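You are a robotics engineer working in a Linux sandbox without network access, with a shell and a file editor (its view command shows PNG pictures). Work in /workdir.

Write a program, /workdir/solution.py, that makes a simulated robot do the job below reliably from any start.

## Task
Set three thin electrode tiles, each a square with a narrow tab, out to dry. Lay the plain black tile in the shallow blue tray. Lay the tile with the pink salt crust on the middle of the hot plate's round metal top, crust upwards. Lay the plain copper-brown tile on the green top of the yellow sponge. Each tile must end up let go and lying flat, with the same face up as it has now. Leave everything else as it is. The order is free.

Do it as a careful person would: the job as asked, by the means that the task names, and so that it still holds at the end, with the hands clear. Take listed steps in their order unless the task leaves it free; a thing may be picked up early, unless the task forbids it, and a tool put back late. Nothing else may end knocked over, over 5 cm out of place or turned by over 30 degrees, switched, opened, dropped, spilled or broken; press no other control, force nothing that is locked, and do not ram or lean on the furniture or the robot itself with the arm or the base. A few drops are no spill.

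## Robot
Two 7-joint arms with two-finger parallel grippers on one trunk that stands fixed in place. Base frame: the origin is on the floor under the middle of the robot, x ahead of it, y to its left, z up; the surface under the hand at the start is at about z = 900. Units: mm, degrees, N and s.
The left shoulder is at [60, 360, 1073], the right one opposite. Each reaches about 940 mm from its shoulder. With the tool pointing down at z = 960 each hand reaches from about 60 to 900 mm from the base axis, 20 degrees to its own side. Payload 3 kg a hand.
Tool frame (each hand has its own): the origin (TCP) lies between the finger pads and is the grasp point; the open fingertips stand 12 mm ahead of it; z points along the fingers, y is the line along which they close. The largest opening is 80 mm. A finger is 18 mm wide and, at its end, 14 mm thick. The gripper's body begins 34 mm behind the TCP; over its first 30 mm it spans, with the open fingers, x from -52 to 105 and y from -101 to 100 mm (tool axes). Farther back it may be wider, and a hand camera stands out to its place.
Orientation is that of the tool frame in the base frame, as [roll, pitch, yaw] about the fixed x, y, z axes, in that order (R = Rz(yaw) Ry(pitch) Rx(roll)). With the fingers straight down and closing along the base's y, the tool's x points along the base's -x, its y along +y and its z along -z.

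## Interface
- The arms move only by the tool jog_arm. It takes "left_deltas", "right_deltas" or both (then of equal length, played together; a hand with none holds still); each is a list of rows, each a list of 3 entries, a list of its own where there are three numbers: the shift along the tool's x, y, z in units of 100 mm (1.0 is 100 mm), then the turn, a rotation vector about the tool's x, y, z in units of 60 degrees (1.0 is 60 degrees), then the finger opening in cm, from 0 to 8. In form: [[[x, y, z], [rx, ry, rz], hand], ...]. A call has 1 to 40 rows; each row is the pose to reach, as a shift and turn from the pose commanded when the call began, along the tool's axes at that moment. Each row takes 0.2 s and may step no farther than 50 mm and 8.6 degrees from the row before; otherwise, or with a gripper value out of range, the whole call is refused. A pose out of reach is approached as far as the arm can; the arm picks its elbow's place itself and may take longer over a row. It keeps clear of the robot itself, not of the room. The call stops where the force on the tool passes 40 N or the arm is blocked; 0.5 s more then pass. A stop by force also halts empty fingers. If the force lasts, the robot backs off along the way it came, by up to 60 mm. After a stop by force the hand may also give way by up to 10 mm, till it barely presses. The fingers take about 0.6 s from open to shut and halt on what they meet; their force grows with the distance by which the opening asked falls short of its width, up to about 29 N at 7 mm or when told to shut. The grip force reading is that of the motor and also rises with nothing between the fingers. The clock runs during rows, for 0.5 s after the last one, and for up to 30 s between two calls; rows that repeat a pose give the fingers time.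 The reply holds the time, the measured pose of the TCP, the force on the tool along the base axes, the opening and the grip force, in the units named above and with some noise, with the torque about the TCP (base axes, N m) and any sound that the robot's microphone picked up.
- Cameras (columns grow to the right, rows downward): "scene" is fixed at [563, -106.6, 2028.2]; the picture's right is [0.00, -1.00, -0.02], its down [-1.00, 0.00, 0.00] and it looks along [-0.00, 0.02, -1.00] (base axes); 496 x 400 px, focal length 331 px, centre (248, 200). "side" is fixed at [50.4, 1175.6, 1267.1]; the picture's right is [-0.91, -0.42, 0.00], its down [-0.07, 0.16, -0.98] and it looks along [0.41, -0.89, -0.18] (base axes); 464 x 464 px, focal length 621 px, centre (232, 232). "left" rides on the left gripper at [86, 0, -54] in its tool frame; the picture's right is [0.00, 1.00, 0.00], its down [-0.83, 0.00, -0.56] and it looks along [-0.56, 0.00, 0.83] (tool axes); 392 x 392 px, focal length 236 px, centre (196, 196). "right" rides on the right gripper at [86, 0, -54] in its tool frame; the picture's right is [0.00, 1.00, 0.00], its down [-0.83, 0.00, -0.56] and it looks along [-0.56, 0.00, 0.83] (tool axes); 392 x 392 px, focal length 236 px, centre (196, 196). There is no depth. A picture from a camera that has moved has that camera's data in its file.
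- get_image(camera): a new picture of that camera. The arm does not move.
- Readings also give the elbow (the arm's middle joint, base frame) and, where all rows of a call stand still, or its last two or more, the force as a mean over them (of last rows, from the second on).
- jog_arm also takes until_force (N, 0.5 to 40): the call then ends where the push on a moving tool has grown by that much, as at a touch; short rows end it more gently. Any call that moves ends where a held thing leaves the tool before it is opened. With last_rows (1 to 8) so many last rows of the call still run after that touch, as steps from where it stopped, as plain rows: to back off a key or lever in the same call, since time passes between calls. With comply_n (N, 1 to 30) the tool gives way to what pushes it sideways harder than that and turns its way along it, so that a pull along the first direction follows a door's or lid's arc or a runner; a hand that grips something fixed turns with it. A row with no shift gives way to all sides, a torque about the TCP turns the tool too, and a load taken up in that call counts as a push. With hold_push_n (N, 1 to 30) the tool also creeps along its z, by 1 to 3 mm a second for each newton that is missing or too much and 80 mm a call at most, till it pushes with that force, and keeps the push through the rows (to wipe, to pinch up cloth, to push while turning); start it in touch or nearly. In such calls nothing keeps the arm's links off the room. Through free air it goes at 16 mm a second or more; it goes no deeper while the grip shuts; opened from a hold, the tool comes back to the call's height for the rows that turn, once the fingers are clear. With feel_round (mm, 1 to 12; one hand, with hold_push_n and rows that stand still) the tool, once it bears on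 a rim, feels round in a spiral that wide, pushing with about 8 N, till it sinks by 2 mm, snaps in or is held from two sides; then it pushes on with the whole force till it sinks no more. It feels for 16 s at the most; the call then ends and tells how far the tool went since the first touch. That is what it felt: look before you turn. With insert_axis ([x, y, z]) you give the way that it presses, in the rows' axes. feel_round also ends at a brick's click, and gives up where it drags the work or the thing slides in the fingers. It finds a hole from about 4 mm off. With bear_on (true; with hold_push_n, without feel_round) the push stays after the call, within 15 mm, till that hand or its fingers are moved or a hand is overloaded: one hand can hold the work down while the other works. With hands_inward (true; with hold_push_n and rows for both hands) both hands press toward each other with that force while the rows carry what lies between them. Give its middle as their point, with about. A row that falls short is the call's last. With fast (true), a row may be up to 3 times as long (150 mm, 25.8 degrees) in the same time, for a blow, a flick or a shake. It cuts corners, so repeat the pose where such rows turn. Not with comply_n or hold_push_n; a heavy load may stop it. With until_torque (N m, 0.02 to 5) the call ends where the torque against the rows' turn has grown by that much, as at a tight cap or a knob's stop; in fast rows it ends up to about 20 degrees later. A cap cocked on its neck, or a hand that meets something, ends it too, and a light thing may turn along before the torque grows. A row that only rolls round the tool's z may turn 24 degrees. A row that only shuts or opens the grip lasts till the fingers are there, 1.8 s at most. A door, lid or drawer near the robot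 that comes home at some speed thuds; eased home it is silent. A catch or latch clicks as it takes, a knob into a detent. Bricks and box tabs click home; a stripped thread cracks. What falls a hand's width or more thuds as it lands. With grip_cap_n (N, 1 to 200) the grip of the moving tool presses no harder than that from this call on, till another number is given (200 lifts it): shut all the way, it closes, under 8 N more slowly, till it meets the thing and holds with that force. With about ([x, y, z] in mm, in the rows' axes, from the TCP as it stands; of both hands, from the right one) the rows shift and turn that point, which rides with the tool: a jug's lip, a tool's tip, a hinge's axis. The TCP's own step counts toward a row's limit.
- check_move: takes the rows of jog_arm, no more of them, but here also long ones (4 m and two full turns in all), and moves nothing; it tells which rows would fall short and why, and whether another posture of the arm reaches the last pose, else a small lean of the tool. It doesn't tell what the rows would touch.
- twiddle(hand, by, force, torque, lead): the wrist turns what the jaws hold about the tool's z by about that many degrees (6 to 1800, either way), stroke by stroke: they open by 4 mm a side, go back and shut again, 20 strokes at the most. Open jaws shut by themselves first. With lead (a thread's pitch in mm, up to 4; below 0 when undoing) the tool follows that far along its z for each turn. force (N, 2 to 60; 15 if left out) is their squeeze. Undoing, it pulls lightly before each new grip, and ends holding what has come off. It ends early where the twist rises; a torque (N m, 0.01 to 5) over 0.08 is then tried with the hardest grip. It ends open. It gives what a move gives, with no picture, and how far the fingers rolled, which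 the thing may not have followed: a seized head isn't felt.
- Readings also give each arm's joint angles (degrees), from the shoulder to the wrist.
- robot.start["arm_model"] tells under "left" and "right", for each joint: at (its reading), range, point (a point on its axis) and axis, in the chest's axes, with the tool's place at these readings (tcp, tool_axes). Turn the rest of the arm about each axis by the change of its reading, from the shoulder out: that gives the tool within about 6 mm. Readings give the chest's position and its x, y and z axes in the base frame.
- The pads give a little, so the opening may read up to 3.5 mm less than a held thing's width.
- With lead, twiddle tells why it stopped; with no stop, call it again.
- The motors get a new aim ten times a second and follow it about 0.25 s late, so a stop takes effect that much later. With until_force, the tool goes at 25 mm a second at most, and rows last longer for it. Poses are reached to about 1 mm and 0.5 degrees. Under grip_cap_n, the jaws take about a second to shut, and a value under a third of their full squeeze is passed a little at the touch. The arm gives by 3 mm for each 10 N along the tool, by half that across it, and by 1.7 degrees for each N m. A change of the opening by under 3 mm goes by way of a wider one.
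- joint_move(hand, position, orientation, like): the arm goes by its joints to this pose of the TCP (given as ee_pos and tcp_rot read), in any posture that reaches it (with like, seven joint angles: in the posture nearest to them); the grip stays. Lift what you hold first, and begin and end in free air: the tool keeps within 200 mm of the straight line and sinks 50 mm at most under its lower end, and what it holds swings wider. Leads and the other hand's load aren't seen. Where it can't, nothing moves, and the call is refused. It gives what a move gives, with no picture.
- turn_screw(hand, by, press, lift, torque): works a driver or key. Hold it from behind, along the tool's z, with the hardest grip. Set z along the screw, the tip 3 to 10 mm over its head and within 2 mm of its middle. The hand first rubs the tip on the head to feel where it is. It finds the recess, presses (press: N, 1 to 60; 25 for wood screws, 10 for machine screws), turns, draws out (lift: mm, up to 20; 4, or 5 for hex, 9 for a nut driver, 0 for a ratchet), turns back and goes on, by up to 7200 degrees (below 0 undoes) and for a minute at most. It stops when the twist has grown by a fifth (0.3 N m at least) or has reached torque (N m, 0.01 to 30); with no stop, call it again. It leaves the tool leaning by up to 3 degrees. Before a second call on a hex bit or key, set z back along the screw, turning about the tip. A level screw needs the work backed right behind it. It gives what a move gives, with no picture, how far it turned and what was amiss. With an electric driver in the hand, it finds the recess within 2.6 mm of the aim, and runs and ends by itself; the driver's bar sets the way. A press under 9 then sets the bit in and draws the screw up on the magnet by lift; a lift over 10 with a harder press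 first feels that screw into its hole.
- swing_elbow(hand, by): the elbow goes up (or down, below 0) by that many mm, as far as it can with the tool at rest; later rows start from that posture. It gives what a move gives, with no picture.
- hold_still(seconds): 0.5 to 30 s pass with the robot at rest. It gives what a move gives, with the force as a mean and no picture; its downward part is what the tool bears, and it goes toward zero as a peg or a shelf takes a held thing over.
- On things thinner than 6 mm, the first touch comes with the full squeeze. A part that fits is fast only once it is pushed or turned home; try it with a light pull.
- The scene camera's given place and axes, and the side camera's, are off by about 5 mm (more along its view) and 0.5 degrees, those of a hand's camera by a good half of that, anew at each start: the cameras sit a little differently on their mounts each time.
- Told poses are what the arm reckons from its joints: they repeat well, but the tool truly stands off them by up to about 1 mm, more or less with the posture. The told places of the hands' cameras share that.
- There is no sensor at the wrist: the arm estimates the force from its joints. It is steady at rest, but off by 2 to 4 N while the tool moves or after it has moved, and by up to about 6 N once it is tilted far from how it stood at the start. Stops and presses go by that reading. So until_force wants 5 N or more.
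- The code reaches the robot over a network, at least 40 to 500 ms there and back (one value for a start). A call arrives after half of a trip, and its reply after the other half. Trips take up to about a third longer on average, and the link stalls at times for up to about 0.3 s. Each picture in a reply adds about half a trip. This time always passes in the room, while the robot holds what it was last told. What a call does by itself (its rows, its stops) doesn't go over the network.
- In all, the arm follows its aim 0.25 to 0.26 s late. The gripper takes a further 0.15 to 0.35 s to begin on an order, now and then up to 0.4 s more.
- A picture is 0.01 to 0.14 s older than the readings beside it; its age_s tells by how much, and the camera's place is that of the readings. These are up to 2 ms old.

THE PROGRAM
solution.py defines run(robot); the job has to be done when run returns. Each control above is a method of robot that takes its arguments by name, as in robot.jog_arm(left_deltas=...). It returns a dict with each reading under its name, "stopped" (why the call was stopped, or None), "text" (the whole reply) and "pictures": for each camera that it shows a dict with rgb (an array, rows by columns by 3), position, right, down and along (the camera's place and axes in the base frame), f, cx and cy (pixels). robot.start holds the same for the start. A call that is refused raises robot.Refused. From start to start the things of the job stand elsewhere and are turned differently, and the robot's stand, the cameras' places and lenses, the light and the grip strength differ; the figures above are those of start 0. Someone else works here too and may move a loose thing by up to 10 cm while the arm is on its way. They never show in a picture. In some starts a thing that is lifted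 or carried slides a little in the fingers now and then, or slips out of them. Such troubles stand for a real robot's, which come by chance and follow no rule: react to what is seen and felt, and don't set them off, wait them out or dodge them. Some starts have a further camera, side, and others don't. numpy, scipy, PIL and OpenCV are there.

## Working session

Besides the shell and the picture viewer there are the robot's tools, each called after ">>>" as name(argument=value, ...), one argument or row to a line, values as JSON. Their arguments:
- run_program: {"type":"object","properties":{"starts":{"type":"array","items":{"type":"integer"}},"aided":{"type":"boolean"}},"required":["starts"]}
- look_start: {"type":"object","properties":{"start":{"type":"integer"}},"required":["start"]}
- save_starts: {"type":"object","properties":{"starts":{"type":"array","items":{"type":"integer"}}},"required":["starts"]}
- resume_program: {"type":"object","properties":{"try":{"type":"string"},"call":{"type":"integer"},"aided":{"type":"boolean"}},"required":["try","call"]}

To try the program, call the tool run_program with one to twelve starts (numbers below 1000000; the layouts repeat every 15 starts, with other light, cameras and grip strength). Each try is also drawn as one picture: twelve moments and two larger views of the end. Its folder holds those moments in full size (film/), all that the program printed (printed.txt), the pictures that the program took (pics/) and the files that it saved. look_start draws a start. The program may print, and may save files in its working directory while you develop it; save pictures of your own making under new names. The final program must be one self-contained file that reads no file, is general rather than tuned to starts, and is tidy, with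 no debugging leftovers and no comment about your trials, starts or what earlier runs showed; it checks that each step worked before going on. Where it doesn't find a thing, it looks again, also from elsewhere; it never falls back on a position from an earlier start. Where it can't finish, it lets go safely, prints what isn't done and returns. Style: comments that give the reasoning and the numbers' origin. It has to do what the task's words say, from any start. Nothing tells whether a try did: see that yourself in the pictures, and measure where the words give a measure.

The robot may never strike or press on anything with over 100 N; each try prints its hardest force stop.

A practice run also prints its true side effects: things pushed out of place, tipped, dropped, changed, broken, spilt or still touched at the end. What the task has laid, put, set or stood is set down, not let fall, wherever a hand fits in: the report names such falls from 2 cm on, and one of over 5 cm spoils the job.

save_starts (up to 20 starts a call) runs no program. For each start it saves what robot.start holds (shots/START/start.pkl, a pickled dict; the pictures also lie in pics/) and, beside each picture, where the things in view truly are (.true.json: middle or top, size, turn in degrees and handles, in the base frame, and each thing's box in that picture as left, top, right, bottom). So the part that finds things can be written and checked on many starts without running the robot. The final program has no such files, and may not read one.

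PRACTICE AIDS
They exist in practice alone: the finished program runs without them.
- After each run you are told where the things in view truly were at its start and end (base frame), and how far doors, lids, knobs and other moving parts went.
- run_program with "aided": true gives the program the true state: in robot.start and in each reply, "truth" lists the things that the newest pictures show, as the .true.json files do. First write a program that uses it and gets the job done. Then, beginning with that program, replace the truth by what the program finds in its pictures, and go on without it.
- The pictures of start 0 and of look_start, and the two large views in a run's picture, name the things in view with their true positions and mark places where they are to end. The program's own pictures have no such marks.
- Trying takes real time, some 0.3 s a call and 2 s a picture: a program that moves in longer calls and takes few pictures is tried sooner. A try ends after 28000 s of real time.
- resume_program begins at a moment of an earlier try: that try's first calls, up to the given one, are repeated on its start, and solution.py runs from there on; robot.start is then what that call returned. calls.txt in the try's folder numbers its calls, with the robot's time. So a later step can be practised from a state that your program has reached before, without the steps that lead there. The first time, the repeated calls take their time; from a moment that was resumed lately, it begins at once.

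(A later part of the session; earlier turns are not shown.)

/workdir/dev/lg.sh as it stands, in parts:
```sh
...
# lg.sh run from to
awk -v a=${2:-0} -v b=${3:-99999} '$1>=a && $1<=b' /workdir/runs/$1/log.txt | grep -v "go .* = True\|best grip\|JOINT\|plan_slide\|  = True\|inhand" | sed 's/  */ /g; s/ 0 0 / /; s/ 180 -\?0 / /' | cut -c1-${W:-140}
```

>>> run_program(
  starts=[3,6,13],
  aided=true,
)

```text
start 3: the program ran to its end; ended at 792 s after 430 calls; force stops 1, the hardest at 40 N; side effects: none; picture: runs/029_start3/film.png
truly, at the start (base frame, mm): graphite electrode middle [799.0, -18.0, 901.0], turned -173.0 degrees; parts tray middle [433.0, 187.0, 911.0], turned 11.0 degrees; salt-crusted titanium electrode middle [677.0, 138.0, 900.0], turned -98.0 degrees; hot plate top [730.0, 450.0, 980.0], turned -90.0 degrees; copper electrode middle [563.0, -85.0, 900.0], turned -39.0 degrees; sponge middle [479.0, -435.0, 916.0]; white screw cap middle [640.0, -258.0, 971.0], turned -90.0 degrees; red screw cap middle [650.0, -200.0, 971.0], turned -90.0 degrees; meter probe middle [735.0, -274.0, 985.0], turned -90.0 degrees; sample jar middle [640.0, -258.0, 937.0], turned -90.0 degrees; yellow screw cap middle [655.0, -125.0, 971.0], turned -90.0 degrees; red buffer jar middle [650.0, -200.0, 937.0], turned -90.0 degrees; bench scale tare button middle [661.0, 226.0, 919.0], slid to -0.0 (shut 0.0, open 2.0); meter power key middle [695.0, -325.0, 934.0], slid to -0.0 (shut 0.0, open 2.0); yellow buffer jar middle [655.0, -125.0, 937.0], turned -90.0 degrees; heat knob middle [626.0, 410.0, 932.0], turned to 0.0 degrees (shut 0.0, open 270.0)
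truly, at the end (base frame, mm): graphite electrode middle [434.0, 187.0, 905.0], turned 101.0 degrees; parts tray middle [433.0, 187.0, 911.0], turned 11.0 degrees; salt-crusted titanium electrode middle [723.0, 451.0, 980.0], turned -99.0 degrees; hot plate top [730.0, 450.0, 980.0], turned -90.0 degrees; copper electrode middle [472.0, -434.0, 933.0], turned -80.0 degrees; sponge middle [479.0, -435.0, 916.0]; tube clamp lever middle [424.0, -835.0, 1010.0], turned to -0.0 degrees (shut 0.0, open 70.0); green test lead middle [586.0, -717.0, 1095.0]; flow cell middle [451.0, -947.0, 1143.0], turned -90.0 degrees; pump track shoe middle [434.0, -895.0, 995.0], slid to -0.0 (shut 0.0, open 6.0); pump speed knob middle [488.0, -916.0, 1041.0], turned to 135.0 degrees (shut 0.0, open 270.0); pump rotor middle [437.0, -894.0, 962.0], turned to 0.0 degrees (shut 0.0, open 360.0)
truly, parts that move: bench scale tare button slides from 0 (shut) to 2 (open) mm: -0 at the start, -0 to -0 on the way, -0 at the end; meter power key slides from 0 (shut) to 2 (open) mm: -0 at the start, -0 to -0 on the way, -0 at the end; heat knob turns from 0 (shut) to 270 (open) degrees: 0 at the start, 0 to 0 on the way, 0 at the end; bath time knob turns from 0 (shut) to 270 (open) degrees: 0 at the start, 0 to 0 on the way, 0 at the end; bath start key slides from 0 (shut) to 2 (open) mm: -0 at the start, -0 to -0 on the way, -0 at the end; supply power switch turns from -12 (shut) to 12 (open) degrees: -12 at the start, -12 to -12 on the way, -12 at the end; output key slides from 0 (shut) to 2 (open) mm: -0 at the start, -0 to -0 on the way, -0 at the end; current knob turns from 0 (shut) to 270 (open) degrees: 0 at the start, 0 to 0 on the way, 0 at the end

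start 6: the program ran to its end; ended at 1291 s after 577 calls; force stops 2, the hardest at 45 N; side effects: small beaker tipped; small beaker was pushed out of place; picture: runs/029_start6/film.png
truly, at the start (base frame, mm): graphite electrode middle [907.0, -99.0, 901.0], turned 29.0 degrees; parts tray middle [271.0, -14.0, 911.0], turned -5.0 degrees; salt-crusted titanium electrode middle [527.0, -13.0, 900.0], turned -98.0 degrees; hot plate top [580.0, 300.0, 980.0], turned -90.0 degrees; copper electrode middle [277.0, -228.0, 900.0], turned -161.0 degrees; sponge middle [347.0, -387.0, 916.0]; red screw cap middle [500.0, -350.0, 971.0], turned -90.0 degrees; white screw cap middle [490.0, -408.0, 971.0], turned -90.0 degrees; meter probe middle [585.0, -424.0, 985.0], turned -90.0 degrees; yellow screw cap middle [505.0, -275.0, 971.0], turned -90.0 degrees; red buffer jar middle [500.0, -350.0, 937.0], turned -90.0 degrees; sample jar middle [490.0, -408.0, 937.0], turned -90.0 degrees; yellow buffer jar middle [505.0, -275.0, 937.0], turned -90.0 degrees; meter power key middle [545.0, -475.0, 934.0], slid to -0.0 (shut 0.0, open 2.0); hot plate middle [573.0, 300.0, 940.0], turned -90.0 degrees; heat knob middle [476.0, 260.0, 932.0], turned to 0.0 degrees (shut 0.0, open 270.0)
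truly, at the end (base frame, mm): graphite electrode middle [293.0, -84.0, 905.0], turned 80.0 degrees; parts tray middle [293.0, -85.0, 911.0], turned -9.0 degrees; salt-crusted titanium electrode middle [564.0, 299.0, 980.0], turned -90.0 degrees; hot plate top [580.0, 300.0, 980.0], turned -90.0 degrees; copper electrode middle [352.0, -389.0, 933.0], turned 63.0 degrees; sponge middle [347.0, -387.0, 916.0]; green test lead middle [436.0, -867.0, 1095.0]; green banana plug middle [527.0, -702.0, 1025.0], turned -90.0 degrees; yellow banana plug middle [545.0, -740.0, 1025.0], turned -90.0 degrees; counter zero key middle [500.0, -742.0, 983.0], slid to -0.0 (shut 0.0, open 2.0); supply power switch middle [497.0, -638.0, 935.0], turned to -12.0 degrees (shut -12.0, open 12.0); output key middle [500.0, -674.0, 936.0], slid to -0.0 (shut 0.0, open 2.0); current knob middle [491.0, -730.0, 936.0], turned to 0.0 degrees (shut 0.0, open 270.0); bath time knob middle [466.0, 475.0, 926.0], turned to 0.0 degrees (shut 0.0, open 270.0); white screw cap middle [490.0, -408.0, 971.0], turned -90.0 degrees
truly, parts that move: meter power key slides from 0 (shut) to 2 (open) mm: -0 at the start, -0 to -0 on the way, -0 at the end; heat knob turns from 0 (shut) to 270 (open) degrees: 0 at the start, 0 to 0 on the way, 0 at the end; bench scale tare button slides from 0 (shut) to 2 (open) mm: -0 at the start, -0 to -0 on the way, -0 at the end; bath time knob turns from 0 (shut) to 270 (open) degrees: 0 at the start, 0 to 0 on the way, 0 at the end; bath start key slides from 0 (shut) to 2 (open) mm: -0 at the start, -0 to -0 on the way, -0 at the end; calibration key slides from 0 (shut) to 2 (open) mm: -0 at the start, -0 to -0 on the way, -0 at the end; supply power switch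 turns from -12 (shut) to 12 (open) degrees: -12 at the start, -12 to -12 on the way, -12 at the end; dial turns from 0 (shut) to 355 (open) degrees: 0 at the start, 0 to 0 on the way, 0 at the end

start 13: the program ran to its end; ended at 2198 s after 1069 calls; force stops 1, the hardest at 40 N; side effects: spare cell was pushed out of place; picture: runs/029_start13/film.png
truly, at the start (base frame, mm): graphite electrode middle [796.0, -10.0, 901.0], turned -14.0 degrees; parts tray middle [496.0, 54.0, 911.0], turned -167.0 degrees; salt-crusted titanium electrode middle [627.0, 87.0, 900.0], turned -98.0 degrees; hot plate top [680.0, 400.0, 980.0], turned -90.0 degrees; copper electrode middle [517.0, -200.0, 900.0], turned -157.0 degrees; sponge middle [523.0, -425.0, 916.0]; yellow screw cap middle [605.0, -175.0, 971.0], turned -90.0 degrees; red screw cap middle [600.0, -250.0, 971.0], turned -90.0 degrees; white screw cap middle [590.0, -308.0, 971.0], turned -90.0 degrees; bench scale tare button middle [611.0, 176.0, 919.0], slid to -0.0 (shut 0.0, open 2.0); yellow buffer jar middle [605.0, -175.0, 937.0], turned -90.0 degrees; red buffer jar middle [600.0, -250.0, 937.0], turned -90.0 degrees; heat knob middle [576.0, 360.0, 932.0], turned to 0.0 degrees (shut 0.0, open 270.0); thumb nut middle [595.0, -80.0, 933.0], turned -90.0 degrees; sample jar middle [590.0, -308.0, 937.0], turned -90.0 degrees; bench scale middle [685.0, 225.0, 909.0], turned -90.0 degrees
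truly, at the end (base frame, mm): graphite electrode middle [492.0, 53.0, 905.0], turned 103.0 degrees; parts tray middle [495.0, 53.0, 911.0], turned -167.0 degrees; salt-crusted titanium electrode middle [667.0, 402.0, 980.0], turned -99.0 degrees; hot plate top [680.0, 400.0, 980.0], turned -90.0 degrees; copper electrode middle [515.0, -424.0, 933.0], turned -92.0 degrees; sponge middle [523.0, -425.0, 916.0]; green test lead middle [536.0, -767.0, 1095.0]; tube clamp lever middle [374.0, -885.0, 1010.0], turned to -0.0 degrees (shut 0.0, open 70.0); pump direction switch middle [413.0, -895.0, 1039.0], turned to 0.0 degrees (shut -25.0, open 25.0); flow cell middle [400.0, -997.0, 1143.0], turned -90.0 degrees; pump speed knob middle [438.0, -966.0, 1041.0], turned to 135.0 degrees (shut 0.0, open 270.0); green banana plug middle [627.0, -602.0, 1025.0], turned -90.0 degrees
truly, parts that move: bench scale tare button slides from 0 (shut) to 2 (open) mm: -0 at the start, -0 to -0 on the way, -0 at the end; heat knob turns from 0 (shut) to 270 (open) degrees: 0 at the start, 0 to 0 on the way, 0 at the end; bath time knob turns from 0 (shut) to 270 (open) degrees: 0 at the start, 0 to 0 on the way, 0 at the end; bath start key slides from 0 (shut) to 2 (open) mm: -0 at the start, -0 to -0 on the way, -0 at the end; current knob turns from 0 (shut) to 270 (open) degrees: 0 at the start, 0 to 0 on the way, 0 at the end; calibration key slides from 0 (shut) to 2 (open) mm: -0 at the start, -0 to -0 on the way, -0 at the end; meter power key slides from 0 (shut) to 2 (open) mm: -0 at the start, -0 to -0 on the way, -0 at the end; supply power switch turns from -12 (shut) to 12 (open) degrees: -12 at the start, -12 to -12 on the way, -12 at the end
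```

```bash
cd /workdir; grep -v "go .* = True\|best grip\|JOINT\|plan_slide\|  = True\|inhand\|askew" runs/029_start6/log.txt | awk '$1>=470' | grep "vessel\|STOP\|room \|survey\|pick \|lower\|slide \|let_go\|False" | sed 's/  */ /g; s/ 0 0 / /; s/ 180 -\?0 / /' | cut -c1-125 | head -42
```

```text
 476 lower l [501 -13 916 180 -25 -41] 5 = 0.32 touch
 478 STOP stopped in row 8 (left hand): the force on the tool passed its limit at 40 N (the readings
 480 slide salt slide(l 26 to [228 14 901 177] hold [-0 -1 15 180 -25 79])
 509 lower l [420 -12 916 180 -25 257] 5 = 0.50 touch
 515 slide salt slide(l 27 to [228 13 901 177] hold [-0 -1 15 180 -27 66])
 531 lower l [301 7 916 180 -27 243] 5 = 0.21 touch
 537 pick l salt grip10/6 [56 -0 5 0]
 549 lower l [181 11 906 178] 0 = -0.60 None
 569 lower l [524 299 993 180] = -0.15 None
 585 move_vessel_off black way(56639 to [867 -247 903 299] [0 4 8 8 5 3 6 11 10 9 6 5])
 585 shift_vessel beaker slide(r 26 to [644 -209 986 0] hold [0 -0 -9 180 -9 306])
 636 lower r [808 -130 977 180 -9 306] = 0.30 None
 652 slide black slide(r 20 to [822 -127 903 299] hold [-21 13 42 216 -10 7])
 692 lower r [898 -58 945 216 -10 306] 5 = -0.52 touch
 696 let_go 
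 704 shift_vessel beaker slide(r 0 to [808 -130 986 0] hold [0 -0 -9 180 -9 306])
 710 lower r [644 -208 978 180 -9 306] = 0.80 None
 726 survey 
 838 room 204 960 []
 908 room 204 960 []
 974 slide black slide(r 22 to [806 -97 903 299] hold [-15 44 37 151 3 -122])
1022 STOP stopped in row 20 (right hand): the force on the tool passed its limit at 45 N (the readin
1022 go r [853 -93 970 151 3 177] = False q4 42
1022 slide black slide(r 17 to [806 -112 903 299] hold [3 44 30 200 -0 -34])
1057 go r [862 -109 963 200 -0 264] = False q4 53
1062 go r [260 -640 1280 180] = False q4 138
1090 slide black slide(r 18 to [856 -134 903 278] hold [36 6 33 157 -23 111])
1138 lower r [881 -154 936 157 -23 389] 5 = -0.51 touch
1141 pick r black grip62/0 [-0 -19 9 180 3 270]
1161 lower r [839 -137 912 180 3 548] 4 = 0.26 touch
1181 lower r [392 22 913 180 3 298] = -0.64 None
1214 pick r black grip10/0 [52 -0 9 0]
1240 lower r [428 62 912 388] 4 = 0.30 touch
1261 lower r [325 -90 917 350] = -0.03 None
```

```bash
cd /workdir; grep "slide \(copper\|salt\|black\)\|STOP\|let_go\|survey\|set_aside\|move_tray" runs/029_start13/log.txt | grep -v plan_slide | sed 's/  */ /g; s/ 0 0 / /' | cut -c1-110 | head -24; grep -c "slide salt" runs/029_start3/log.txt
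```

```text
 0 survey 
 207 slide copper slide(r 17 to [328 -65 901 176] hold [0 1 15 180 25 82])
 328 move_tray 160 20
 375 slide salt slide(l 15 to [328 78 901 176] hold [0 1 15 180 -25 -116])
 412 slide salt slide(l 24 to [328 92 901 180] hold [1 0 15 180 -25 -159])
 438 STOP stopped in row 7 (left hand): the force on the tool passed its limit at 40 N (the readings
 440 slide salt slide(l 27 to [328 86 901 176] hold [-1 -1 15 180 -27 58])
 489 slide salt slide(l 28 to [328 86 901 176] hold [-1 0 15 180 -29 -19])
 605 let_go 
 612 survey 
 928 set_aside r
 933 STOP stopped in row 17 (right hand): the held thing left the tool; the commanded pose is now th
1481 set_aside l
1591 STOP stopped in row 3 (left hand): the held thing left the tool; the commanded pose is now the 
1682 set_aside r
1892 set_aside r
2028 set_aside r
2100 set_aside l
3
```

```bash
cd /workdir; awk '$1>=900 && $1<=2110' runs/029_start13/log.txt | grep "askew\|nudge\|pick \|lower\|STOP\|set_aside\|slide black" | sed 's/  */ /g; s/find_askew \([a-z]*\).*= (\(....\)[0-9]*,/askew \2 /; s/ 0 0 / /' | cut -c1-92 | head -44
```

```text
 922 lower r [780 13 915 180 -27 346] 4 = 0.02 touch
 928 set_aside r
 933 STOP stopped in row 17 (right hand): the held thing left the tool; the commanded pose i
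 947 askew 0.99 [656 -37 929 0 -0 229]) err 0.3 0.9 -0.1 z927.0 tilt 0
 947 nudge black
 961 lower r [650 -45 941 180 -0 218] 8 = -0.14 touch
 983 askew 1.09 [643 -54 929 229]) err -0.0 -0.6 0.2 z927.0 tilt 0
 983 nudge black
1006 lower r [637 -61 941 180 0 401] 8 = -0.24 touch
1030 askew 1.11 [631 -68 929 228]) err -0.8 -0.1 0.0 z927.0 tilt 0
1030 pick l black grip10/6 [56 0 4 180 10 180]
1058 lower l [593 -110 933 180 10 408] 0 = 19.88 touch
1088 askew 0.96 [632 -68 929 228]) err 0.5 0.5 0.1 z927.0 tilt 0
1088 nudge black
1117 lower l [625 -75 942 180 -9 227] 8 = -0.32 touch
1155 askew 1.11 [622 -82 929 227]) err 0.3 -0.1 0.5 z927.0 tilt 0
1155 pick r black grip10/6 [55 -0 6 180 -31 0]
1178 askew 1.12 [623 -81 929 226]) err 0.8 0.8 0.3 z927.0 tilt 0
1190 lower r [585 -120 935 180 -31 226] 0 = 17.64 touch
1212 askew 1.10 [622 -81 929 226]) err 0.4 0.3 0.3 z927.0 tilt 0
1212 nudge black
1222 lower r [615 -89 942 180 -13 308] 8 = -0.44 touch
1247 askew 0.94 [610 -95 929 226]) err -0.7 0.1 -0.0 z927.0 tilt 0
1247 pick l black grip62/4 [16 -0 6 180 -8 0]
1276 lower l [598 -108 935 180 -8 226] 0 = 18.71 touch
1311 askew 1.03 [610 -96 929 226]) err -0.4 0.1 -0.1 z927.0 tilt 0
1311 nudge black
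1322 lower r [603 -103 943 180 -14 295] 8 = -0.18 touch
1347 askew 0.95 [599 -108 929 226]) err 0.2 1.1 -0.4 z927.0 tilt 0
1347 pick r black grip62/4 [0 0 6 180 8 180]
1365 lower r [598 -109 935 180 8 405] 0 = 16.83 touch
1378 askew 1.03 [599 -108 929 226]) err -0.0 0.8 -0.4 z927.0 tilt 0
1378 nudge black
1404 lower l [592 -115 943 180 -20 -45] 8 = -0.16 touch
1440 askew 0.91 [589 -124 929 224]) err 0.2 -0.0 -0.1 z927.0 tilt 0
1440 pick l black grip62/4 [0 19 7 180 -21 90]
1474 lower l [601 -138 936 180 -21 314] 0 = 2.96 None
1481 set_aside l
1522 askew 0.91 [508 -85 936 -0 -13 221]) err -0.3 0.4 0.4 z938.0 tilt 13
1554 askew 0.94 [507 -85 935 -0 -13 222]) err -0.6 1.0 0.5 z938.0 tilt 13
1554 pick l black grip10/6 [56 -0 3 180 -0 0]
1584 lower l [467 -121 951 180 -13 222] 0 = 3.04 touch
1591 STOP stopped in row 3 (left hand): the held thing left the tool; the commanded pose is 
1625 askew 0.87 [504 -88 936 -4 -14 222]) err -0.5 0.5 1.1 z938.0 tilt 14
```

```bash
cd /workdir; ls; ls src; wc -l src/*; cat build.sh; cat /tmp/ed.py
```

```text
__pycache__
build.sh
dev
names.py
pics
runs
shots
solution.py
src
src_v1
src_v2
src_v3
src_v4
src_v5
start0
tbl.py
p0_head.py
p1_body.py
p2_view.py
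p3_find.py
p4_map.py
p5_plan.py
p6_job.py
t_alt.py
t_beaker.py
t_black.py
t_debug.py
t_moved.py
t_phys.py
t_reach.py
t_slip.py
t_survey.py
t_x.py
   145 src/p0_head.py
   170 src/p1_body.py
   126 src/p2_view.py
   252 src/p3_find.py
   283 src/p4_map.py
   314 src/p5_plan.py
   669 src/p6_job.py
    21 src/t_alt.py
    17 src/t_beaker.py
    11 src/t_black.py
    83 src/t_debug.py
    12 src/t_moved.py
    30 src/t_phys.py
    13 src/t_reach.py
    13 src/t_slip.py
    20 src/t_survey.py
     6 src/t_x.py
  2185 total
#!/bin/bash
cd /workdir/src; cat p*.py t_debug.py $1 > ../solution.py; python -m py_compile ../solution.py
import re
def sub(f,a,b):
    s=open(f).read(); assert s.count(a)==1,(f,a,s.count(a)); open(f,'w').write(s.replace(a,b))
def fn(f,name,new,indent='    '):
    s=open(f).read(); m=re.search(r'^%sdef %s\(.*?(?=^%s(?:def|#|class|@|[A-Z]) ?|^\S|\Z)'%(indent,name,indent),s,re.S|re.M) if indent else re.search(r'^def %s\(.*?\n(?=\n\n\S|\Z)'%name,s,re.S|re.M)
    tail=m.group(0)[len(m.group(0).rstrip('\n')):]
    open(f,'w').write(s[:m.start()]+new.strip('\n')+tail+s[m.end():])
P0,P1,P2,P3,P4,P5,P6=['/workdir/src/'+n+'.py' for n in 'p0_head p1_body p2_view p3_find p4_map p5_plan p6_job'.split()]
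import textwrap
def _wrapped(text,first,rest):
    out=[]
    for i,par in enumerate(text.strip().split('\n\n')):
        out+=([''] if i else [])+textwrap.wrap(' '.join(par.split()),117,initial_indent=rest if i else first,subsequent_indent=rest)
    return out
def doc(f,name,text):
    L=open(f).read().split('\n'); k=[i for i,l in enumerate(L) if re.match(r'\s*(def|class) %s\b'%name,l)]; assert len(k)==1,(name,k); i=k[0]
    ind=' '*(len(L[i])-len(L[i].lstrip())+4)
    if L[i+1].strip().startswith('"""'):
        j=i+1
        while not (L[j].rstrip().endswith('"""') and (j>i+1 or len(L[j].strip())>3)): j+=1
        del L[i+1:j+1]
    D=_wrapped(text,ind+'"""',ind)
    if len(D)==1: D[0]+='"""'
    else: D.append(ind+'"""')
    if L[i].startswith('class') and L[i+1].strip().startswith('def'): D.append('')
    L[i+1:i+1]=D; open(f,'w').write('\n'.join(L))
def note(f,anchor,text):
    L=open(f).read().split('\n'); k=[i for i,l in enumerate(L) if anchor in l and not l.strip().startswith('#')]; assert len(k)==1,(anchor,k); i=k[0]
    ind=' '*(len(L[i])-len(L[i].lstrip()))+'# '
    L[i:i]=_wrapped(text,ind,ind); open(f,'w').write('\n'.join(L))
def head(f,title):
    s=open(f).read().lstrip('\n'); open(f,'w').write('\n\n# '+('-'*4+' '+title+' ').ljust(116,'-')+'\n\n'+s)
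```

```bash
cd /workdir; sed -n 1,420p src/p6_job.py
```

```text
# ---- The job -------------------------------------------------------------------------------------------------------

class Stuck(Exception):
    """The step in hand cannot be finished."""


class Dropped(Exception):
    """The tile has left the fingers."""


@dataclass
class Load:
    """A tile in the hand."""
    arm: Arm
    tile: Thing
    grip: Grip
    hold: np.ndarray
    rim: np.ndarray    # points round the tile in the tool's frame


# The left hand's places for the survey (x, y, pitch, turn); the right hand's are their mirror image. They are 250 mm
# over the bench, which clears what stands there, and about 130 mm apart, so that each spot shows in several pictures
# and from different sides.
STATIONS = ([(300, y, -30, 0) for y in (450, 320, 190, 60)]
            + [(420, y, -25, turn) for y, turn in ((60, 70), (190, -70), (320, 70), (450, -70))]
            + [(540, y, -12, 0) for y in (450, 320, 190, 60)]
            + [(650, y, 0, -35) for y in (40, 170, 300, 430)]
            + [(650, y, -10, 35) for y in (370, 240, 110, -20)])
THINGS = (*TILES, *TARGETS.values())


def window(pose, half):
    """A grid of 2 mm cells that reaches this far round a pose."""
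    return Grid(pose[0] - half, pose[1] - half, 2, (half, half))


def shift_between(a, b, period=360):
    """About how far a thing's rim moves between two poses: a degree is 0.7 mm at a tile's corner."""
    return np.linalg.norm(a[:2] - b[:2]) + 0.7 * abs(wrap(a[5] - b[5], period))


class Job:
    """The steps of the job. Only one arm works at a time, with the other one parked."""

    def __init__(self, robot):
        self.robot = robot
        self.arms = [Arm(robot, hand) for hand in HANDS]
        self.poses = {}             # where each thing was last seen or put
        self.room = None
        self.load = None
        self.tray_home = None       # where the tray stood, if it has been moved aside
        self.vessel_slide = None    # the beaker that has been moved aside, and along which way
        self.undone = {}

    # Seeing

    def picture(self, arm):
        """A new view from the hand, without its fingers and the tile in them."""
        hidden = finger_shapes(arm.pose, arm.gap)
        if self.load:
            square = np.pad(oblong(70, 70), ((0, 0), (0, 1)))
            hidden.append(placed(square, held_at(arm.pose, self.load.hold)))
        return View(self.robot.get_image(camera=arm.hand)["pictures"][arm.hand], hidden)

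    def view(self, arm):
        view = self.picture(arm)
        view.prepare(arm.mount, arm.grey)
        return view

    def sweep(self, offset=0):
        """Views of the whole bench from both hands, which also calibrate their cameras."""
        views = []
        for arm in self.arms:
            self.take_turn(arm)
            self.clear_off(arm)
            own = []
            for x, y, pitch, turn in STATIONS:
                station = [x - offset, (y + offset) * arm.side, BENCH + 250, 180, pitch, 180 + turn * arm.side]
                arm.move(np.array(station), wait=1, opening=80)
                own.append(self.picture(arm))
            arm.mount = calibrate(own)
            arm.grey = np.median(np.concatenate([v.rgb[v.clear > 0][::50] for v in own]), 0)
            for view in own:
                view.prepare(arm.mount, arm.grey)
            views += own
        return views

    def views_round(self, place, count, distance):
        """Views of a place from different sides."""
        arm = self.arm_for(place)
        return [self.view(arm) for pose in viewpoints(arm, self.room, place, count, distance, hand_balls(80))
                if self.travel(arm, pose, 80)]

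    def survey(self):
        """Find the things and map the room; where one is missing, sweep again from other places."""
        views = []
        for offset in (0, 50):
            views += self.sweep(offset)
            for thing in THINGS:
                pose = None if thing in self.poses else find(thing, views, AREA, [BENCH + thing.height])
                if pose is not None:
                    self.poses[thing] = pose
            if self.poses.keys() >= set(THINGS):
                break
        if not self.vessel_slide:    # a beaker that is back in its place belongs in the map again
            self.poses = {thing: pose for thing, pose in self.poses.items() if thing in THINGS}
        self.room = Room(views, self.poses)
        # The black tile may have to be taken from among the glassware, so the map must be best round it.
        if BLACK in self.poses:
            views += self.views_round(self.poses[BLACK] + flat(40, 0, 40, 0), 10, 200)
            self.room = Room(views, self.poses)

    def look(self, arm, thing, within, least=0.25):
        """One picture from where the hand is; true if it shows the thing about where it should be."""
        expected = self.poses[thing]
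        grid = window(expected, 100 + max(30, within))
        pose = find(thing, [self.view(arm)], grid, [expected[2]], least, expected)
        if pose is None or shift_between(pose, expected, thing.period) > within:
            return False
        self.note(thing, pose)
        return True

    def locate(self, thing):
        """Look for the thing from a few sides, then from farther round, then all over the bench.

        The second reach takes in the 100 mm by which someone may have moved it.
        """
        expected = self.poses.get(thing)
        likely, pose = {BENCH + thing.height}, None
        if expected is not None:
            likely.add(expected[2])
            views = []
            for count, distance, reach, least in ((3, 180, 80, 0.85), (6, 240, 150, 0.6)):
                views += self.views_round(expected, count, distance)
                pose = find(thing, views, window(expected, 70 + reach), likely)
                if thing in TILES and len(views) > 1:
                    low = np.maximum(expected[:2] - reach, [self.room.edge, -np.inf])
                    score, pose = find_askew(thing, views, low, low + 2 * reach, pose)
                    # Three views settle only a clear, level tile; anything else is judged from all nine.
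                    if score < least or leans(pose) and count == 3:
                        pose = None
                if pose is not None:
                    break
        if pose is None:
            pose = find(thing, self.sweep(25), AREA, likely)
        if pose is None:
            raise Stuck(f"the {thing.name} is not to be seen")
        # The tray's floor, 4 mm up, is hard to tell from the bench by parallax.
        if thing in TILES and not leans(pose) and 0 < self.at_rest(thing, pose)[2] - pose[2] < 6:
            pose = self.at_rest(thing, pose)
        self.note(thing, pose)

    def note(self, thing, pose):
        """Keep a new pose; of the yaws that look alike, the one nearest to the old."""
        old = self.poses.get(thing, pose)[5]
        self.poses[thing] = np.r_[pose[:5], old + wrap(pose[5] - old, thing.period)]

    # Moving

    def arm_for(self, pose):
        """The arm on that side; in the middle the left one, which serves the hot plate."""
        return self.arms[int(pose[1] < -20)]

    def balls(self, opening):
        """The shape of the hand with the tile in it, if any."""
        if not self.load:
            return hand_balls(opening)
        return np.r_[hand_balls(opening), np.pad(self.load.rim, ((0, 0), (0, 1)), constant_values=2)]

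    def clear_off(self, arm):
        """A hand that is low among the things can't go straight to the survey's height."""
        if arm.pose[2] < BENCH + 200 and self.room:
            self.park(arm)

    def park(self, arm):
        """Put the hand high up beside its shoulder, out of the other one's way."""
        rest = np.array([260, 640 * arm.side, BENCH + 380, 180, 0, 180])
        for _ in range(3 if self.room else 0):
            if np.abs(arm.pose - rest).max() > 10 and not self.go(arm, rest):
                # With no path from here, try from nearer the height between the clutter and the shelf.
                arm.move(raised(arm.pose, np.clip(BENCH + 200 - arm.pose[2], -30, 60)), step=15)
        if np.abs(arm.pose - rest).max() > 10:
            arm.move(np.r_[330, arm.pose[1], BENCH + 250, arm.pose[3:]], rest)
        arm.straighten()

    def take_turn(self, arm):
        self.park(self.arms[1 - self.arms.index(arm)])

    def go(self, arm, goal):
        """Move along the best path that the robot says it reaches; at half speed with a tile."""
        cargo = -self.load.hold[:3] @ axes_of(self.load.hold) if self.load else None
        for path in routes(arm, self.room, goal, self.balls(arm.gap), cargo)[:6]:
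            if arm.reaches(path):
                arrived = arm.move(*path, step=25 if self.load else 45, wait=1)
                self.check_hold(arm)
                return arrived
        return False

    def travel(self, arm, goal, opening=None):
        """Go to the goal, by way of the parking place if there is no direct path; true if the hand got there."""
        self.take_turn(arm)
        if opening is not None and opening != arm.opening:
            arm.move(arm.pose, opening=opening, grip_cap_n=200)
        arm.stop = None
        if self.go(arm, goal):
            return True
        if arm.stop:
            return False
        if not self.load:
            self.park(arm)
        return self.go(arm, goal)

    def lower(self, arm, goal, beyond=0):
        """Straight down to the goal, or beyond it till a touch; gives how far above the goal the hand stopped.

        The force reading is off by up to 4 N in motion, so 6 N is a touch, and an early stop is tried once more.
        """
        goal = np.r_[goal[:5], arm.pose[5] + wrap(goal[5] - arm.pose[5])]
        for _ in range(2):
            if shift_between(arm.pose, goal) > 0.5:
                arm.move(raised(goal, arm.pose[2] - goal[2]), step=20, wait=1)
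                self.check_hold(arm)
        for _ in range(2):
            # The last 7 mm go at about 6 mm a second: a stop takes a quarter second to work, and the bench is hard.
            last = [raised(goal, z) for z in np.arange(min(7, arm.pose[2] - goal[2] - 1), -beyond, -1.25)]
            arm.move(*last, raised(goal, -beyond), step=8, until_force=6)
            self.check_hold(arm)
            if not arm.stop or arm.pose[2] - goal[2] < 3:
                break
        if arm.pose[2] - goal[2] > 2.5:
            self.room.bumps = np.r_[self.room.bumps, [goal]]
        return arm.pose[2] - goal[2]

    def rise(self, arm, height=HOVER):
        arm.move(raised(arm.pose, height), step=12, wait=1)
        self.check_hold(arm)

    def hover(self, arm, thing, goal, opening):
        """Go over a thing and look; true if it still lies within 6 mm of where the move was planned for."""
        planned, above = self.poses[thing], raised(goal, HOVER + thing.hollow)
        if not self.travel(arm, above, opening):
            self.room.bumps = np.r_[self.room.bumps, [goal]]
            return False
        # One picture can't place a leaning tile; the grip will show whether it was there.
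        if leans(planned) or self.look(arm, thing, 6):
            return True
        self.locate(thing)
        return shift_between(planned, self.poses[thing], thing.period) < 6 and self.travel(arm, above, opening)

    # Sliding

    def slide(self, thing, plan):
        """Press on the thing and move it along the track, as long as the pictures show that it comes along."""
        arm = plan.arm
        if not self.hover(arm, thing, compose(plan.track[0], plan.hold), plan.opening):
            return
        start = self.poses[thing]
        if abs(self.lower(arm, compose(start, plan.hold), 5)) < 4:
            # The pads grip better than the bench does; 10 N is well over the force reading's error. The push works
            # along the tool, so a leaning finger presses by the arm's give instead: 2 mm are about 7 N.
            push = {"hold_push_n": 10}
            if plan.opening == 80:
                push = {}
                arm.move(raised(arm.pose, -2))
            track = in_steps(plan.track, 15, 5)
            for part in np.array_split(track, int(np.ceil(len(track) / 9))):
                hands = compose(part, plan.hold)
                hands[:, 2] = arm.pose[2]
                moved = arm.move(*hands, **push)
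                x, y, *_, yaw = held_at(arm.pose, plan.hold)
                self.poses[thing] = flat(x, y, start[2], yaw)
                if not moved or push and not self.look(arm, thing, 15, 0.1):
                    break
        self.rise(arm, HOVER + thing.hollow)
        if not self.look(arm, thing, 30):
            self.locate(thing)

    def at_edge(self, tile):
        """Whether the tab points out over the bench's edge, with the tile's weight 15 mm or more behind it."""
        x, yaw = self.poses[tile][[0, 5]]
        return 15 < x - self.room.edge < 31 and abs(wrap(yaw - 180)) < 14

    def bring_to_edge(self, tile, carrier):
        """Slide a thin tile to the edge where the carrier can take it, moving the tray off its way if need be."""
        room = self.room
        for _ in range(12):
            if self.at_edge(tile) and OVER_EDGE.best(carrier, room, tile)[0] > 5:
                return
            # With its middle 24 mm in, the whole tab and 7 mm of the square stick out.
            x, yaw = room.edge + 24 - self.poses[tile][0], wrap(180 - self.poses[tile][5])

            def worth(goals):
                return OVER_EDGE.worth(carrier, room, tile, goals, np.zeros(len(goals)), 0)

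            def plan(reach=250, **options):
                return max((plan_slide(arm, room, tile, [x, -reach, yaw - 4], [x, reach, yaw + 4], worth, **options)
                            for arm in self.arms), key=lambda p: p.worth + 6 * (p.arm is carrier))

            best = plan()
            if best.worth < 8 and TRAY in self.poses:
                way = plan(ignore=[TRAY])
                if way.worth > best.worth + 4:
                    self.move_tray_off(tile, way.track)
                    continue
            if best.worth < 2:    # close to a shoulder, only a tilted hand reaches, and the way to a free edge is long
                best = plan(reach=400, pitch=30)
            if best.worth < 2:
                break
            self.slide(tile, best)
        raise Stuck("it could not be slid to the bench's edge")

    def move_tray(self, reach, turn, worth):
        """Slide the tray by at most this shift and turn to where worth rates it best."""
        limits = np.array([reach, reach, turn])
        plan = best_of(plan_slide(arm, self.room, TRAY, -limits, limits, worth) for arm in self.arms)
        if plan.worth > 0 and self.hover(plan.arm, TRAY, compose(plan.track[0], plan.hold), plan.opening):
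            self.tray_home = self.poses[TRAY] if self.tray_home is None else self.tray_home
            self.slide(TRAY, plan)

    def move_tray_off(self, tile, track):
        """Slide the tray clear of a tile's track."""
        way = cKDTree(placed(tile.outline * [1, 1, 0, 0], track)[..., :2].reshape(-1, 2))
        rim = TRAY.outline[::3] * [1, 1, 0, 0]
        self.move_tray(160, 20, lambda goals: way.query(placed(rim, goals)[..., :2])[0].min(1) - 5)

    def make_room_at_tray(self):
        """Where the hand would not fit over the tray, shift it by less than the 50 mm and 30 degrees allowed."""
        def free(poses):
            return np.max([room_to_lay(arm, self.room, BLACK, poses).max(0) for arm in self.arms], 0)

        now = free(self.poses[TRAY])
        if self.tray_home is None and now < 4:
            reach, turn = (20, 12) if now > -12 else (29, 23)
            self.move_tray(reach, turn, lambda goals: 10 + free(goals))

    def put_tray_back(self):
        for _ in range(5):
            if self.tray_home is None or shift_between(self.tray_home, self.poses[TRAY]) < 8:
                self.tray_home = None
                return
            way = (self.tray_home - self.poses[TRAY])[[0, 1, 5]]
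            plan = best_of(plan_slide(arm, self.room, TRAY, way, way, lambda goals: np.full(len(goals), 25))
                           for arm in self.arms)
            if plan.worth > 0:
                self.slide(TRAY, plan)
        raise Stuck("it could not be slid there")

    def shift_vessel(self, vessel, plan):
        """Take a vessel by its sides and move it along the track, all but touching the bench."""
        arm, goal = plan.arm, compose(plan.track[0], plan.hold)
        if not self.travel(arm, raised(goal, HOVER + vessel.hollow), 80):
            return False
        moved = False
        if self.lower(arm, goal) < 3:
            # Glass is met gently, and held harder only once the gap shows that it is between the fingers.
            arm.move(arm.pose, opening=0, grip_cap_n=5, wait=8)
            if abs(arm.gap - 2 * np.max(vessel.corners)) < 14:
                arm.move(arm.pose, grip_cap_n=15, wait=2)
                moved = arm.move(*raised(compose(plan.track, plan.hold), 1), step=10, wait=1)
                arm.move(raised(arm.pose, -1))
                self.poses[vessel] = levelled(held_at(arm.pose, plan.hold))
            arm.move(arm.pose, opening=80, wait=3)
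        self.rise(arm, HOVER + vessel.hollow)
        return moved

    def move_vessel_off(self, tile, way):
        """Move a small vessel aside if that halves the cost of the tile's way; true if it was moved."""
        near = [v for v, pose in self.room.vessels.items() if np.linalg.norm((pose - way.track[0])[:2]) < 190]
        for vessel in near:
            room = self.room.without(vessel)
            better = way_out(self.arms, room, tile)
            if better.cost > way.cost / 2:
                continue
            self.room, self.poses[vessel] = room, room.vessels[vessel]
            track = cKDTree(better.track[:, :2])
            # The farther from the tile's way the better, beyond the 70 mm that tile and vessel take up.
            plan = best_of(plan_slide(arm, room, vessel, [-250, -250, 0], [250, 250, 0],
                                      lambda goals: (track.query(goals[:, :2])[0] - 70) / 5, opening=80, pitch=25)
                           for arm in self.arms)
            self.vessel_slide = vessel, plan
            return plan.worth > 3 and self.shift_vessel(vessel, plan)
        return False

    def put_vessel_back(self):
        """Bring the vessel back along the way it came."""
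        vessel, plan = self.vessel_slide
        for _ in range(4):
            stands = np.linalg.norm((plan.track - self.poses[vessel])[:, :2], axis=1)
            if stands[0] < 10:
                self.vessel_slide = None
                return
            track = np.r_[[self.poses[vessel]], plan.track[:max(1, stands.argmin())][::-1]]
            self.shift_vessel(vessel, Slide(0, plan.arm, track, plan.hold, 80))
        raise Stuck("it could not be gripped")

    # Carrying

    def at_rest(self, tile, pose):
        """Where a tile that is let go at this pose comes to lie: on the bench or on one of the targets."""
        cell, level = tuple(AREA.index(pose).astype(int).clip(0, np.array(AREA.shape) - 1)), BENCH
        for target in self.poses.keys() & TARGETS.values():
            if footprint(target.corners, self.poses[target])[cell]:
                level = self.poses[target][2] - target.hollow
        return flat(*pose[:2], level + tile.height, pose[5])

    def check_hold(self, arm):
        """Raises Dropped where the hand should hold a tile and its opening shows that it doesn't."""
        if self.load and not (self.load.grip.fits(arm.gap) and "left the tool" not in (arm.stop or "")):
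            self.release(arm)
            raise Dropped

    def pick(self, arm, tile, grip, hold):
        """Grip the tile and lift it; false, with the tile looked for anew, where that didn't work."""
        goal = arm.unwound(compose(self.poses[tile], hold))
        # Fingers that are wide open hide less of the tile.
        wide = self.room.clearance(raised(goal, HOVER), hand_balls(80)) > 10
        if not self.hover(arm, tile, goal, 80 if wide else grip.opening):
            return False
```

```bash
cd /workdir; sed -n 420,680p src/p6_job.py
```

```text
            return False
        arm.move(arm.pose, opening=grip.opening)
        pose = self.poses[tile]
        allowance = 2.5 + grip.depth * self.perched(tile)
        if self.lower(arm, compose(pose, hold), 0 if grip.depth else 4) < allowance:
            # A slow first closing lets the tile line itself up between the pads.
            arm.move(arm.pose, opening=0, grip_cap_n=5, wait=6)
            arm.move(arm.pose, grip_cap_n=200, wait=2)
            if grip.fits(arm.gap):
                rim = placed(tile.outline[::4] * [1, 1, 0, 0], pose)
                self.load = Load(arm, tile, grip, hold_of(pose, arm.pose), (rim - arm.pose[:3]) @ axes_of(arm.pose))
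                self.rise(arm, 16 + grip.depth)
                return True
            arm.move(arm.pose, opening=grip.opening)
        self.rise(arm)
        self.locate(tile)
        return False

    def release(self, arm):
        """Open the hand, lift it and see where the tile lies."""
        load, self.load = self.load, None
        self.poses[load.tile] = self.at_rest(load.tile, held_at(arm.pose, load.hold))
        arm.move(arm.pose, opening=load.grip.opening, wait=2)
        self.rise(arm, 40)
        self.locate(load.tile)

    def set_aside(self, arm):
        """Put the tile in the hand down on a free patch, where its tab can be taken."""
        tile, hold, room = self.load.tile, self.load.hold, self.room
        floor, target, carrier = room.floor(tile), self.poses[TARGETS[tile]], self.carrier(tile)

        def score(guesses):
            spots = np.insert(guesses, [2, 2, 2], [BENCH + tile.height, 0, 0], 1)
            hands = laying(arm, tile, hold, spots)
            # A free circle of 75 mm holds the tile whichever way its tab points.
            free = np.min([sample(floor, AREA.index(spots)[:, ::-1]).clip(max=100) - 75,
                           room_over(arm, room, hands, hand_balls(self.load.grip.opening)),
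                           BY_TAB.worth(carrier, room, tile, spots, 0 * guesses[:, 0], 0)], 0)
            return (free - np.linalg.norm((hands - arm.pose) * [1, 1, 0, 0, 0, 1], axis=1) / 60
                    - np.linalg.norm((spots - target)[:, :2], axis=1) / 60)

        for _ in range(4):
            (x, y, yaw), _ = evolve(score, [room.edge + 75, -400, 0], [room.edge + 230, 400, 360])
            spot = flat(x, y, BENCH + tile.height, yaw)
            goal = laying(arm, tile, hold, spot)
            # A tile that was taken aslant hangs lower than the fingers.
            droop = max(0, BENCH - placed(self.load.rim, goal)[:, 2].min())
            if self.travel(arm, raised(goal, 15 + droop)):
                break
            self.rise(arm, 25)
        else:
            goal = raised(arm.pose, goal[2] - arm.pose[2])
        self.lower(arm, goal)
        self.release(arm)

    def carrier(self, tile):
        """The arm on the target's side, unless the target is too near its shoulder or hemmed in."""
        pose = self.poses[TARGETS[tile]]
        return max(self.arms, key=lambda arm: min(12, room_to_lay(arm, self.room, tile, pose).max())
                   + 3 * (arm is self.arm_for(pose)))

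    def lay(self, arm):
        """Carry the tile to its target, look at that from close by, and lower the tile onto it.

        The first lookout is low and 50 mm short of the bed, so that the tile doesn't hide the target; the second is
        straight over the bed. The higher ones show more, and the highest only serves to find a target that has been
        moved. Where nothing works, the tile is put down and the target looked for with an empty hand.
        """
        tile, hold = self.load.tile, self.load.hold
        target = TARGETS[tile]
        turns, over = TURNS[target], target.hollow + 13
        # Lengthwise on the sponge is neater than across it, and that is neater than askew.
        neatness = np.select([turns % target.period == 0, turns % 90 == 0], [25, 12], 5)

        def hand_for(turn, shift=0, height=0):
            return laying(arm, tile, hold, compose(bed(tile, self.poses[target], turn), flat(-shift, 0, height, 0)))

        for shift, height, within in 2 * ((50, over, 30), (0, HOVER + 15, 30), (10, 100, 30), (30, 210, 160)):
            free = room_to_lay(arm, self.room, tile, self.poses[target], hold)
            effort = np.abs([hand_for(turn)[5] - arm.pose[5] for turn in turns])
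            best = np.argmax(np.minimum(free, neatness) - effort / 40 - 99 * (free < -2))
            lookout = hand_for(turns[best], shift, height)
            if free[best] < -2 or room_for(arm, self.room, lookout, self.balls(10)) < min(8, free[best] - 1):
                continue
            if self.travel(arm, lookout) and self.look(arm, target, within) and within == 30:
                if self.lower(arm, hand_for(turns[best])) < 3:
                    return self.release(arm)
                self.rise(arm, over)
                break
        self.set_aside(arm)
        self.locate(target)

    # Deciding

    def best_grip(self, tile, *grips):
        """The best of these grips with either arm: worth, hold, arm and grip."""
        return max(((*grip.best(arm, self.room, tile), arm, grip) for arm in self.arms for grip in grips),
                   key=lambda option: option[0])

    def free_up(self, tile):
        """One step towards getting a hemmed-in tile out; false where it had best be gripped as it lies."""
        way = way_out(self.arms, self.room, tile)
        # A way of that cost has less than about 8 mm of clearance for most of its length.
        if way.cost > 5000 and not self.vessel_slide and self.move_vessel_off(tile, way):
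            return True
        if len(way.track) > 1:
            plan = plan_drag(self.arms, self.room, way)
            if plan.worth > -2:
                self.slide(tile, plan)
                return True
        return False

    def nudge(self, tile):
        """Press on a perched tile and draw it a little: downhill, into its bed, or till its tab sticks out."""
        pose, miss = self.poses[tile], self.miss(tile)
        if leans(pose):
            way = 30 * unit(axes_of(pose)[:2, 2])
        else:
            way = miss[:2] if abs(miss[2]) < 3 else 25 * axes_of(pose)[:2, 0]
        # Pressing 10 mm ahead of its middle, where it is surely borne, doesn't tip it over.
        spot = pose[:3] + 10 * unit(np.cross(axes_of(pose)[:, 2], [way[1], -way[0], 0]))
        way[0] = max(way[0], self.room.edge + 35 - pose[0])
        ends = np.array([spot, spot + [*way, 0]]).T

        def plan(arm):
            def hands(guesses):
                return touching(*ends, 0, guesses[..., :1], arm.middle + guesses[..., 1:], 0)

            best, worth = evolve(lambda t: room_over(arm, self.room, hands(t), HAND_BALLS).min(1) - np.abs(t[:, 0]) / 8,
                                 [-35, -160], [35, 160], 300)
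            return worth, arm, hands(best)

        worth, arm, (first, last) = max(map(plan, self.arms), key=lambda option: option[0])
        if worth < -2:
            raise Stuck("there is no room for the hand round it")
        if self.travel(arm, raised(first, HOVER + 10), 0):
            if self.lower(arm, first, 8) < 15:
                arm.move(arm.pose + (last - first), step=1.5, hold_push_n=8)
            self.rise(arm, 50)
        self.locate(tile)

    def take_down(self, tile):
        """One step towards getting a tile that lies on or against something back to the bare bench."""
        grips = [TAB_IN_AIR, SIDES_IN_AIR] if tile is BLACK else [TAB_IN_AIR]
        worth, hold, arm, grip = self.best_grip(tile, *grips)
        if worth > -2 and self.pick(arm, tile, grip, hold):
            self.set_aside(arm)
        elif self.perched(tile) and not self.laid(tile):
            self.nudge(tile)

    def fetch(self, tile):
        """One step towards having a tile that lies on the bench on its target."""
        if tile is BLACK:
            self.make_room_at_tray()
        carrier, grip = self.carrier(tile), BY_TAB if tile is BLACK else OVER_EDGE
        if grip is OVER_EDGE:
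            self.bring_to_edge(tile, carrier)
        worth, hold = grip.best(carrier, self.room, tile)
        if worth > 15 or grip is OVER_EDGE:
            if self.pick(carrier, tile, grip, hold):
                self.lay(carrier)
            return
        # The map's allowances come to about 2 mm, so down to that worth a grip may be felt for.
        worth, hold, arm, grip = self.best_grip(tile, BY_SIDES, TAB_ASLANT)
        if worth < 10 and self.free_up(tile):
            return
        if worth < -2:
            raise Stuck("there is no room for the hand round it")
        if self.pick(arm, tile, grip, hold):
            self.set_aside(arm)

    def miss(self, tile):
        """The way from the tile to the nearest of its beds on the target."""
        target = TARGETS[tile]
        misses = np.array([bed(tile, self.poses[target], turn) for turn in TURNS[target]]) - self.poses[tile]
        return misses[np.abs(wrap(misses[:, 5])).argmin(), :3]

    def laid(self, tile):
        """Whether the tile lies level, at its target's height, and within a fifth of its width of its bed."""
        miss = self.miss(tile)
        return not leans(self.poses[tile]) and abs(miss[2]) < 3 and np.linalg.norm(miss[:2]) < 12

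    def perched(self, tile):
        """Whether the tile lies on or against something other than the bench."""
        return leans(self.poses[tile]) or self.poses[tile][2] > BENCH + tile.height + 3

    def look_again(self, tile):
        """Check on a laid tile. If it is still level and as high, it has moved along with its target, if at all."""
        before, target = self.poses[tile], TARGETS[tile]
        self.locate(tile)
        after = self.poses[tile]
        if target is not PLATE and abs(after[2] - before[2]) < 2 and not leans(after):
            self.poses[target] = compose(after, hold_of(before, self.poses[target]))

    def settle(self, tile):
        """See to it that the tile lies on its target."""
        for thing in {tile, TARGETS[tile]} - self.poses.keys():
            self.locate(thing)
        if self.laid(tile):
            self.look_again(tile)
        for _ in range(20):
            if self.laid(tile):
                return
            with suppress(Dropped):
                (self.take_down if self.perched(tile) else self.fetch)(tile)
        raise Stuck("it took too many attempts")

    def let_go(self):
        """After a step has broken off: lower whatever is held till it rests, open the hands and lift them."""
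        load, self.load = self.load, None
        if load:
            load.arm.move(raised(load.arm.pose, BENCH + 12 - load.arm.pose[2]), step=5, until_force=6)
            self.poses[load.tile] = self.at_rest(load.tile, held_at(load.arm.pose, load.hold))
        for arm in self.arms:
            arm.move(arm.pose, opening=arm.opening or min(arm.gap + 16, 80), wait=3)
            arm.move(raised(arm.pose, np.clip(BENCH + 120 - arm.pose[2], 0, 50)), step=12)

    def attempt(self, what, step, *things):
        """Do a step; where it can't be finished, let go and remember why."""
        self.undone.pop(what, None)
        try:
            step(*things)
        except Exception as trouble:    # whatever the reason, the hands must not be left holding or pressing
            self.undone[what] = trouble
            self.let_go()

    def do_round(self):
        """The black tile goes last, so that the tray is still empty if it has to make way for the others."""
        for tile, target in TARGETS.items():
            self.attempt(f"laying the {tile.name} on the {target.name}", self.settle, tile)
            if self.tray_home is not None and not (BLACK in self.poses and self.laid(BLACK)):
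                self.attempt("putting the tray back", self.put_tray_back)
        if self.vessel_slide:
            self.attempt("putting the beaker back", self.put_vessel_back)

    def work(self):
        """The second round checks on each tile and takes up what is left, with a new map if the first one failed."""
        for _ in range(2):
            if self.room is None or self.undone:
                self.attempt("mapping the bench", self.survey)
            if self.room is not None:
                self.do_round()
        for arm in self.arms:
            self.attempt(f"parking the {arm.hand} arm", self.park, arm)
        for what, why in self.undone.items():
            print(f"Not done: {what}; {why}.")


def run(robot):
    Job(robot).work()
```

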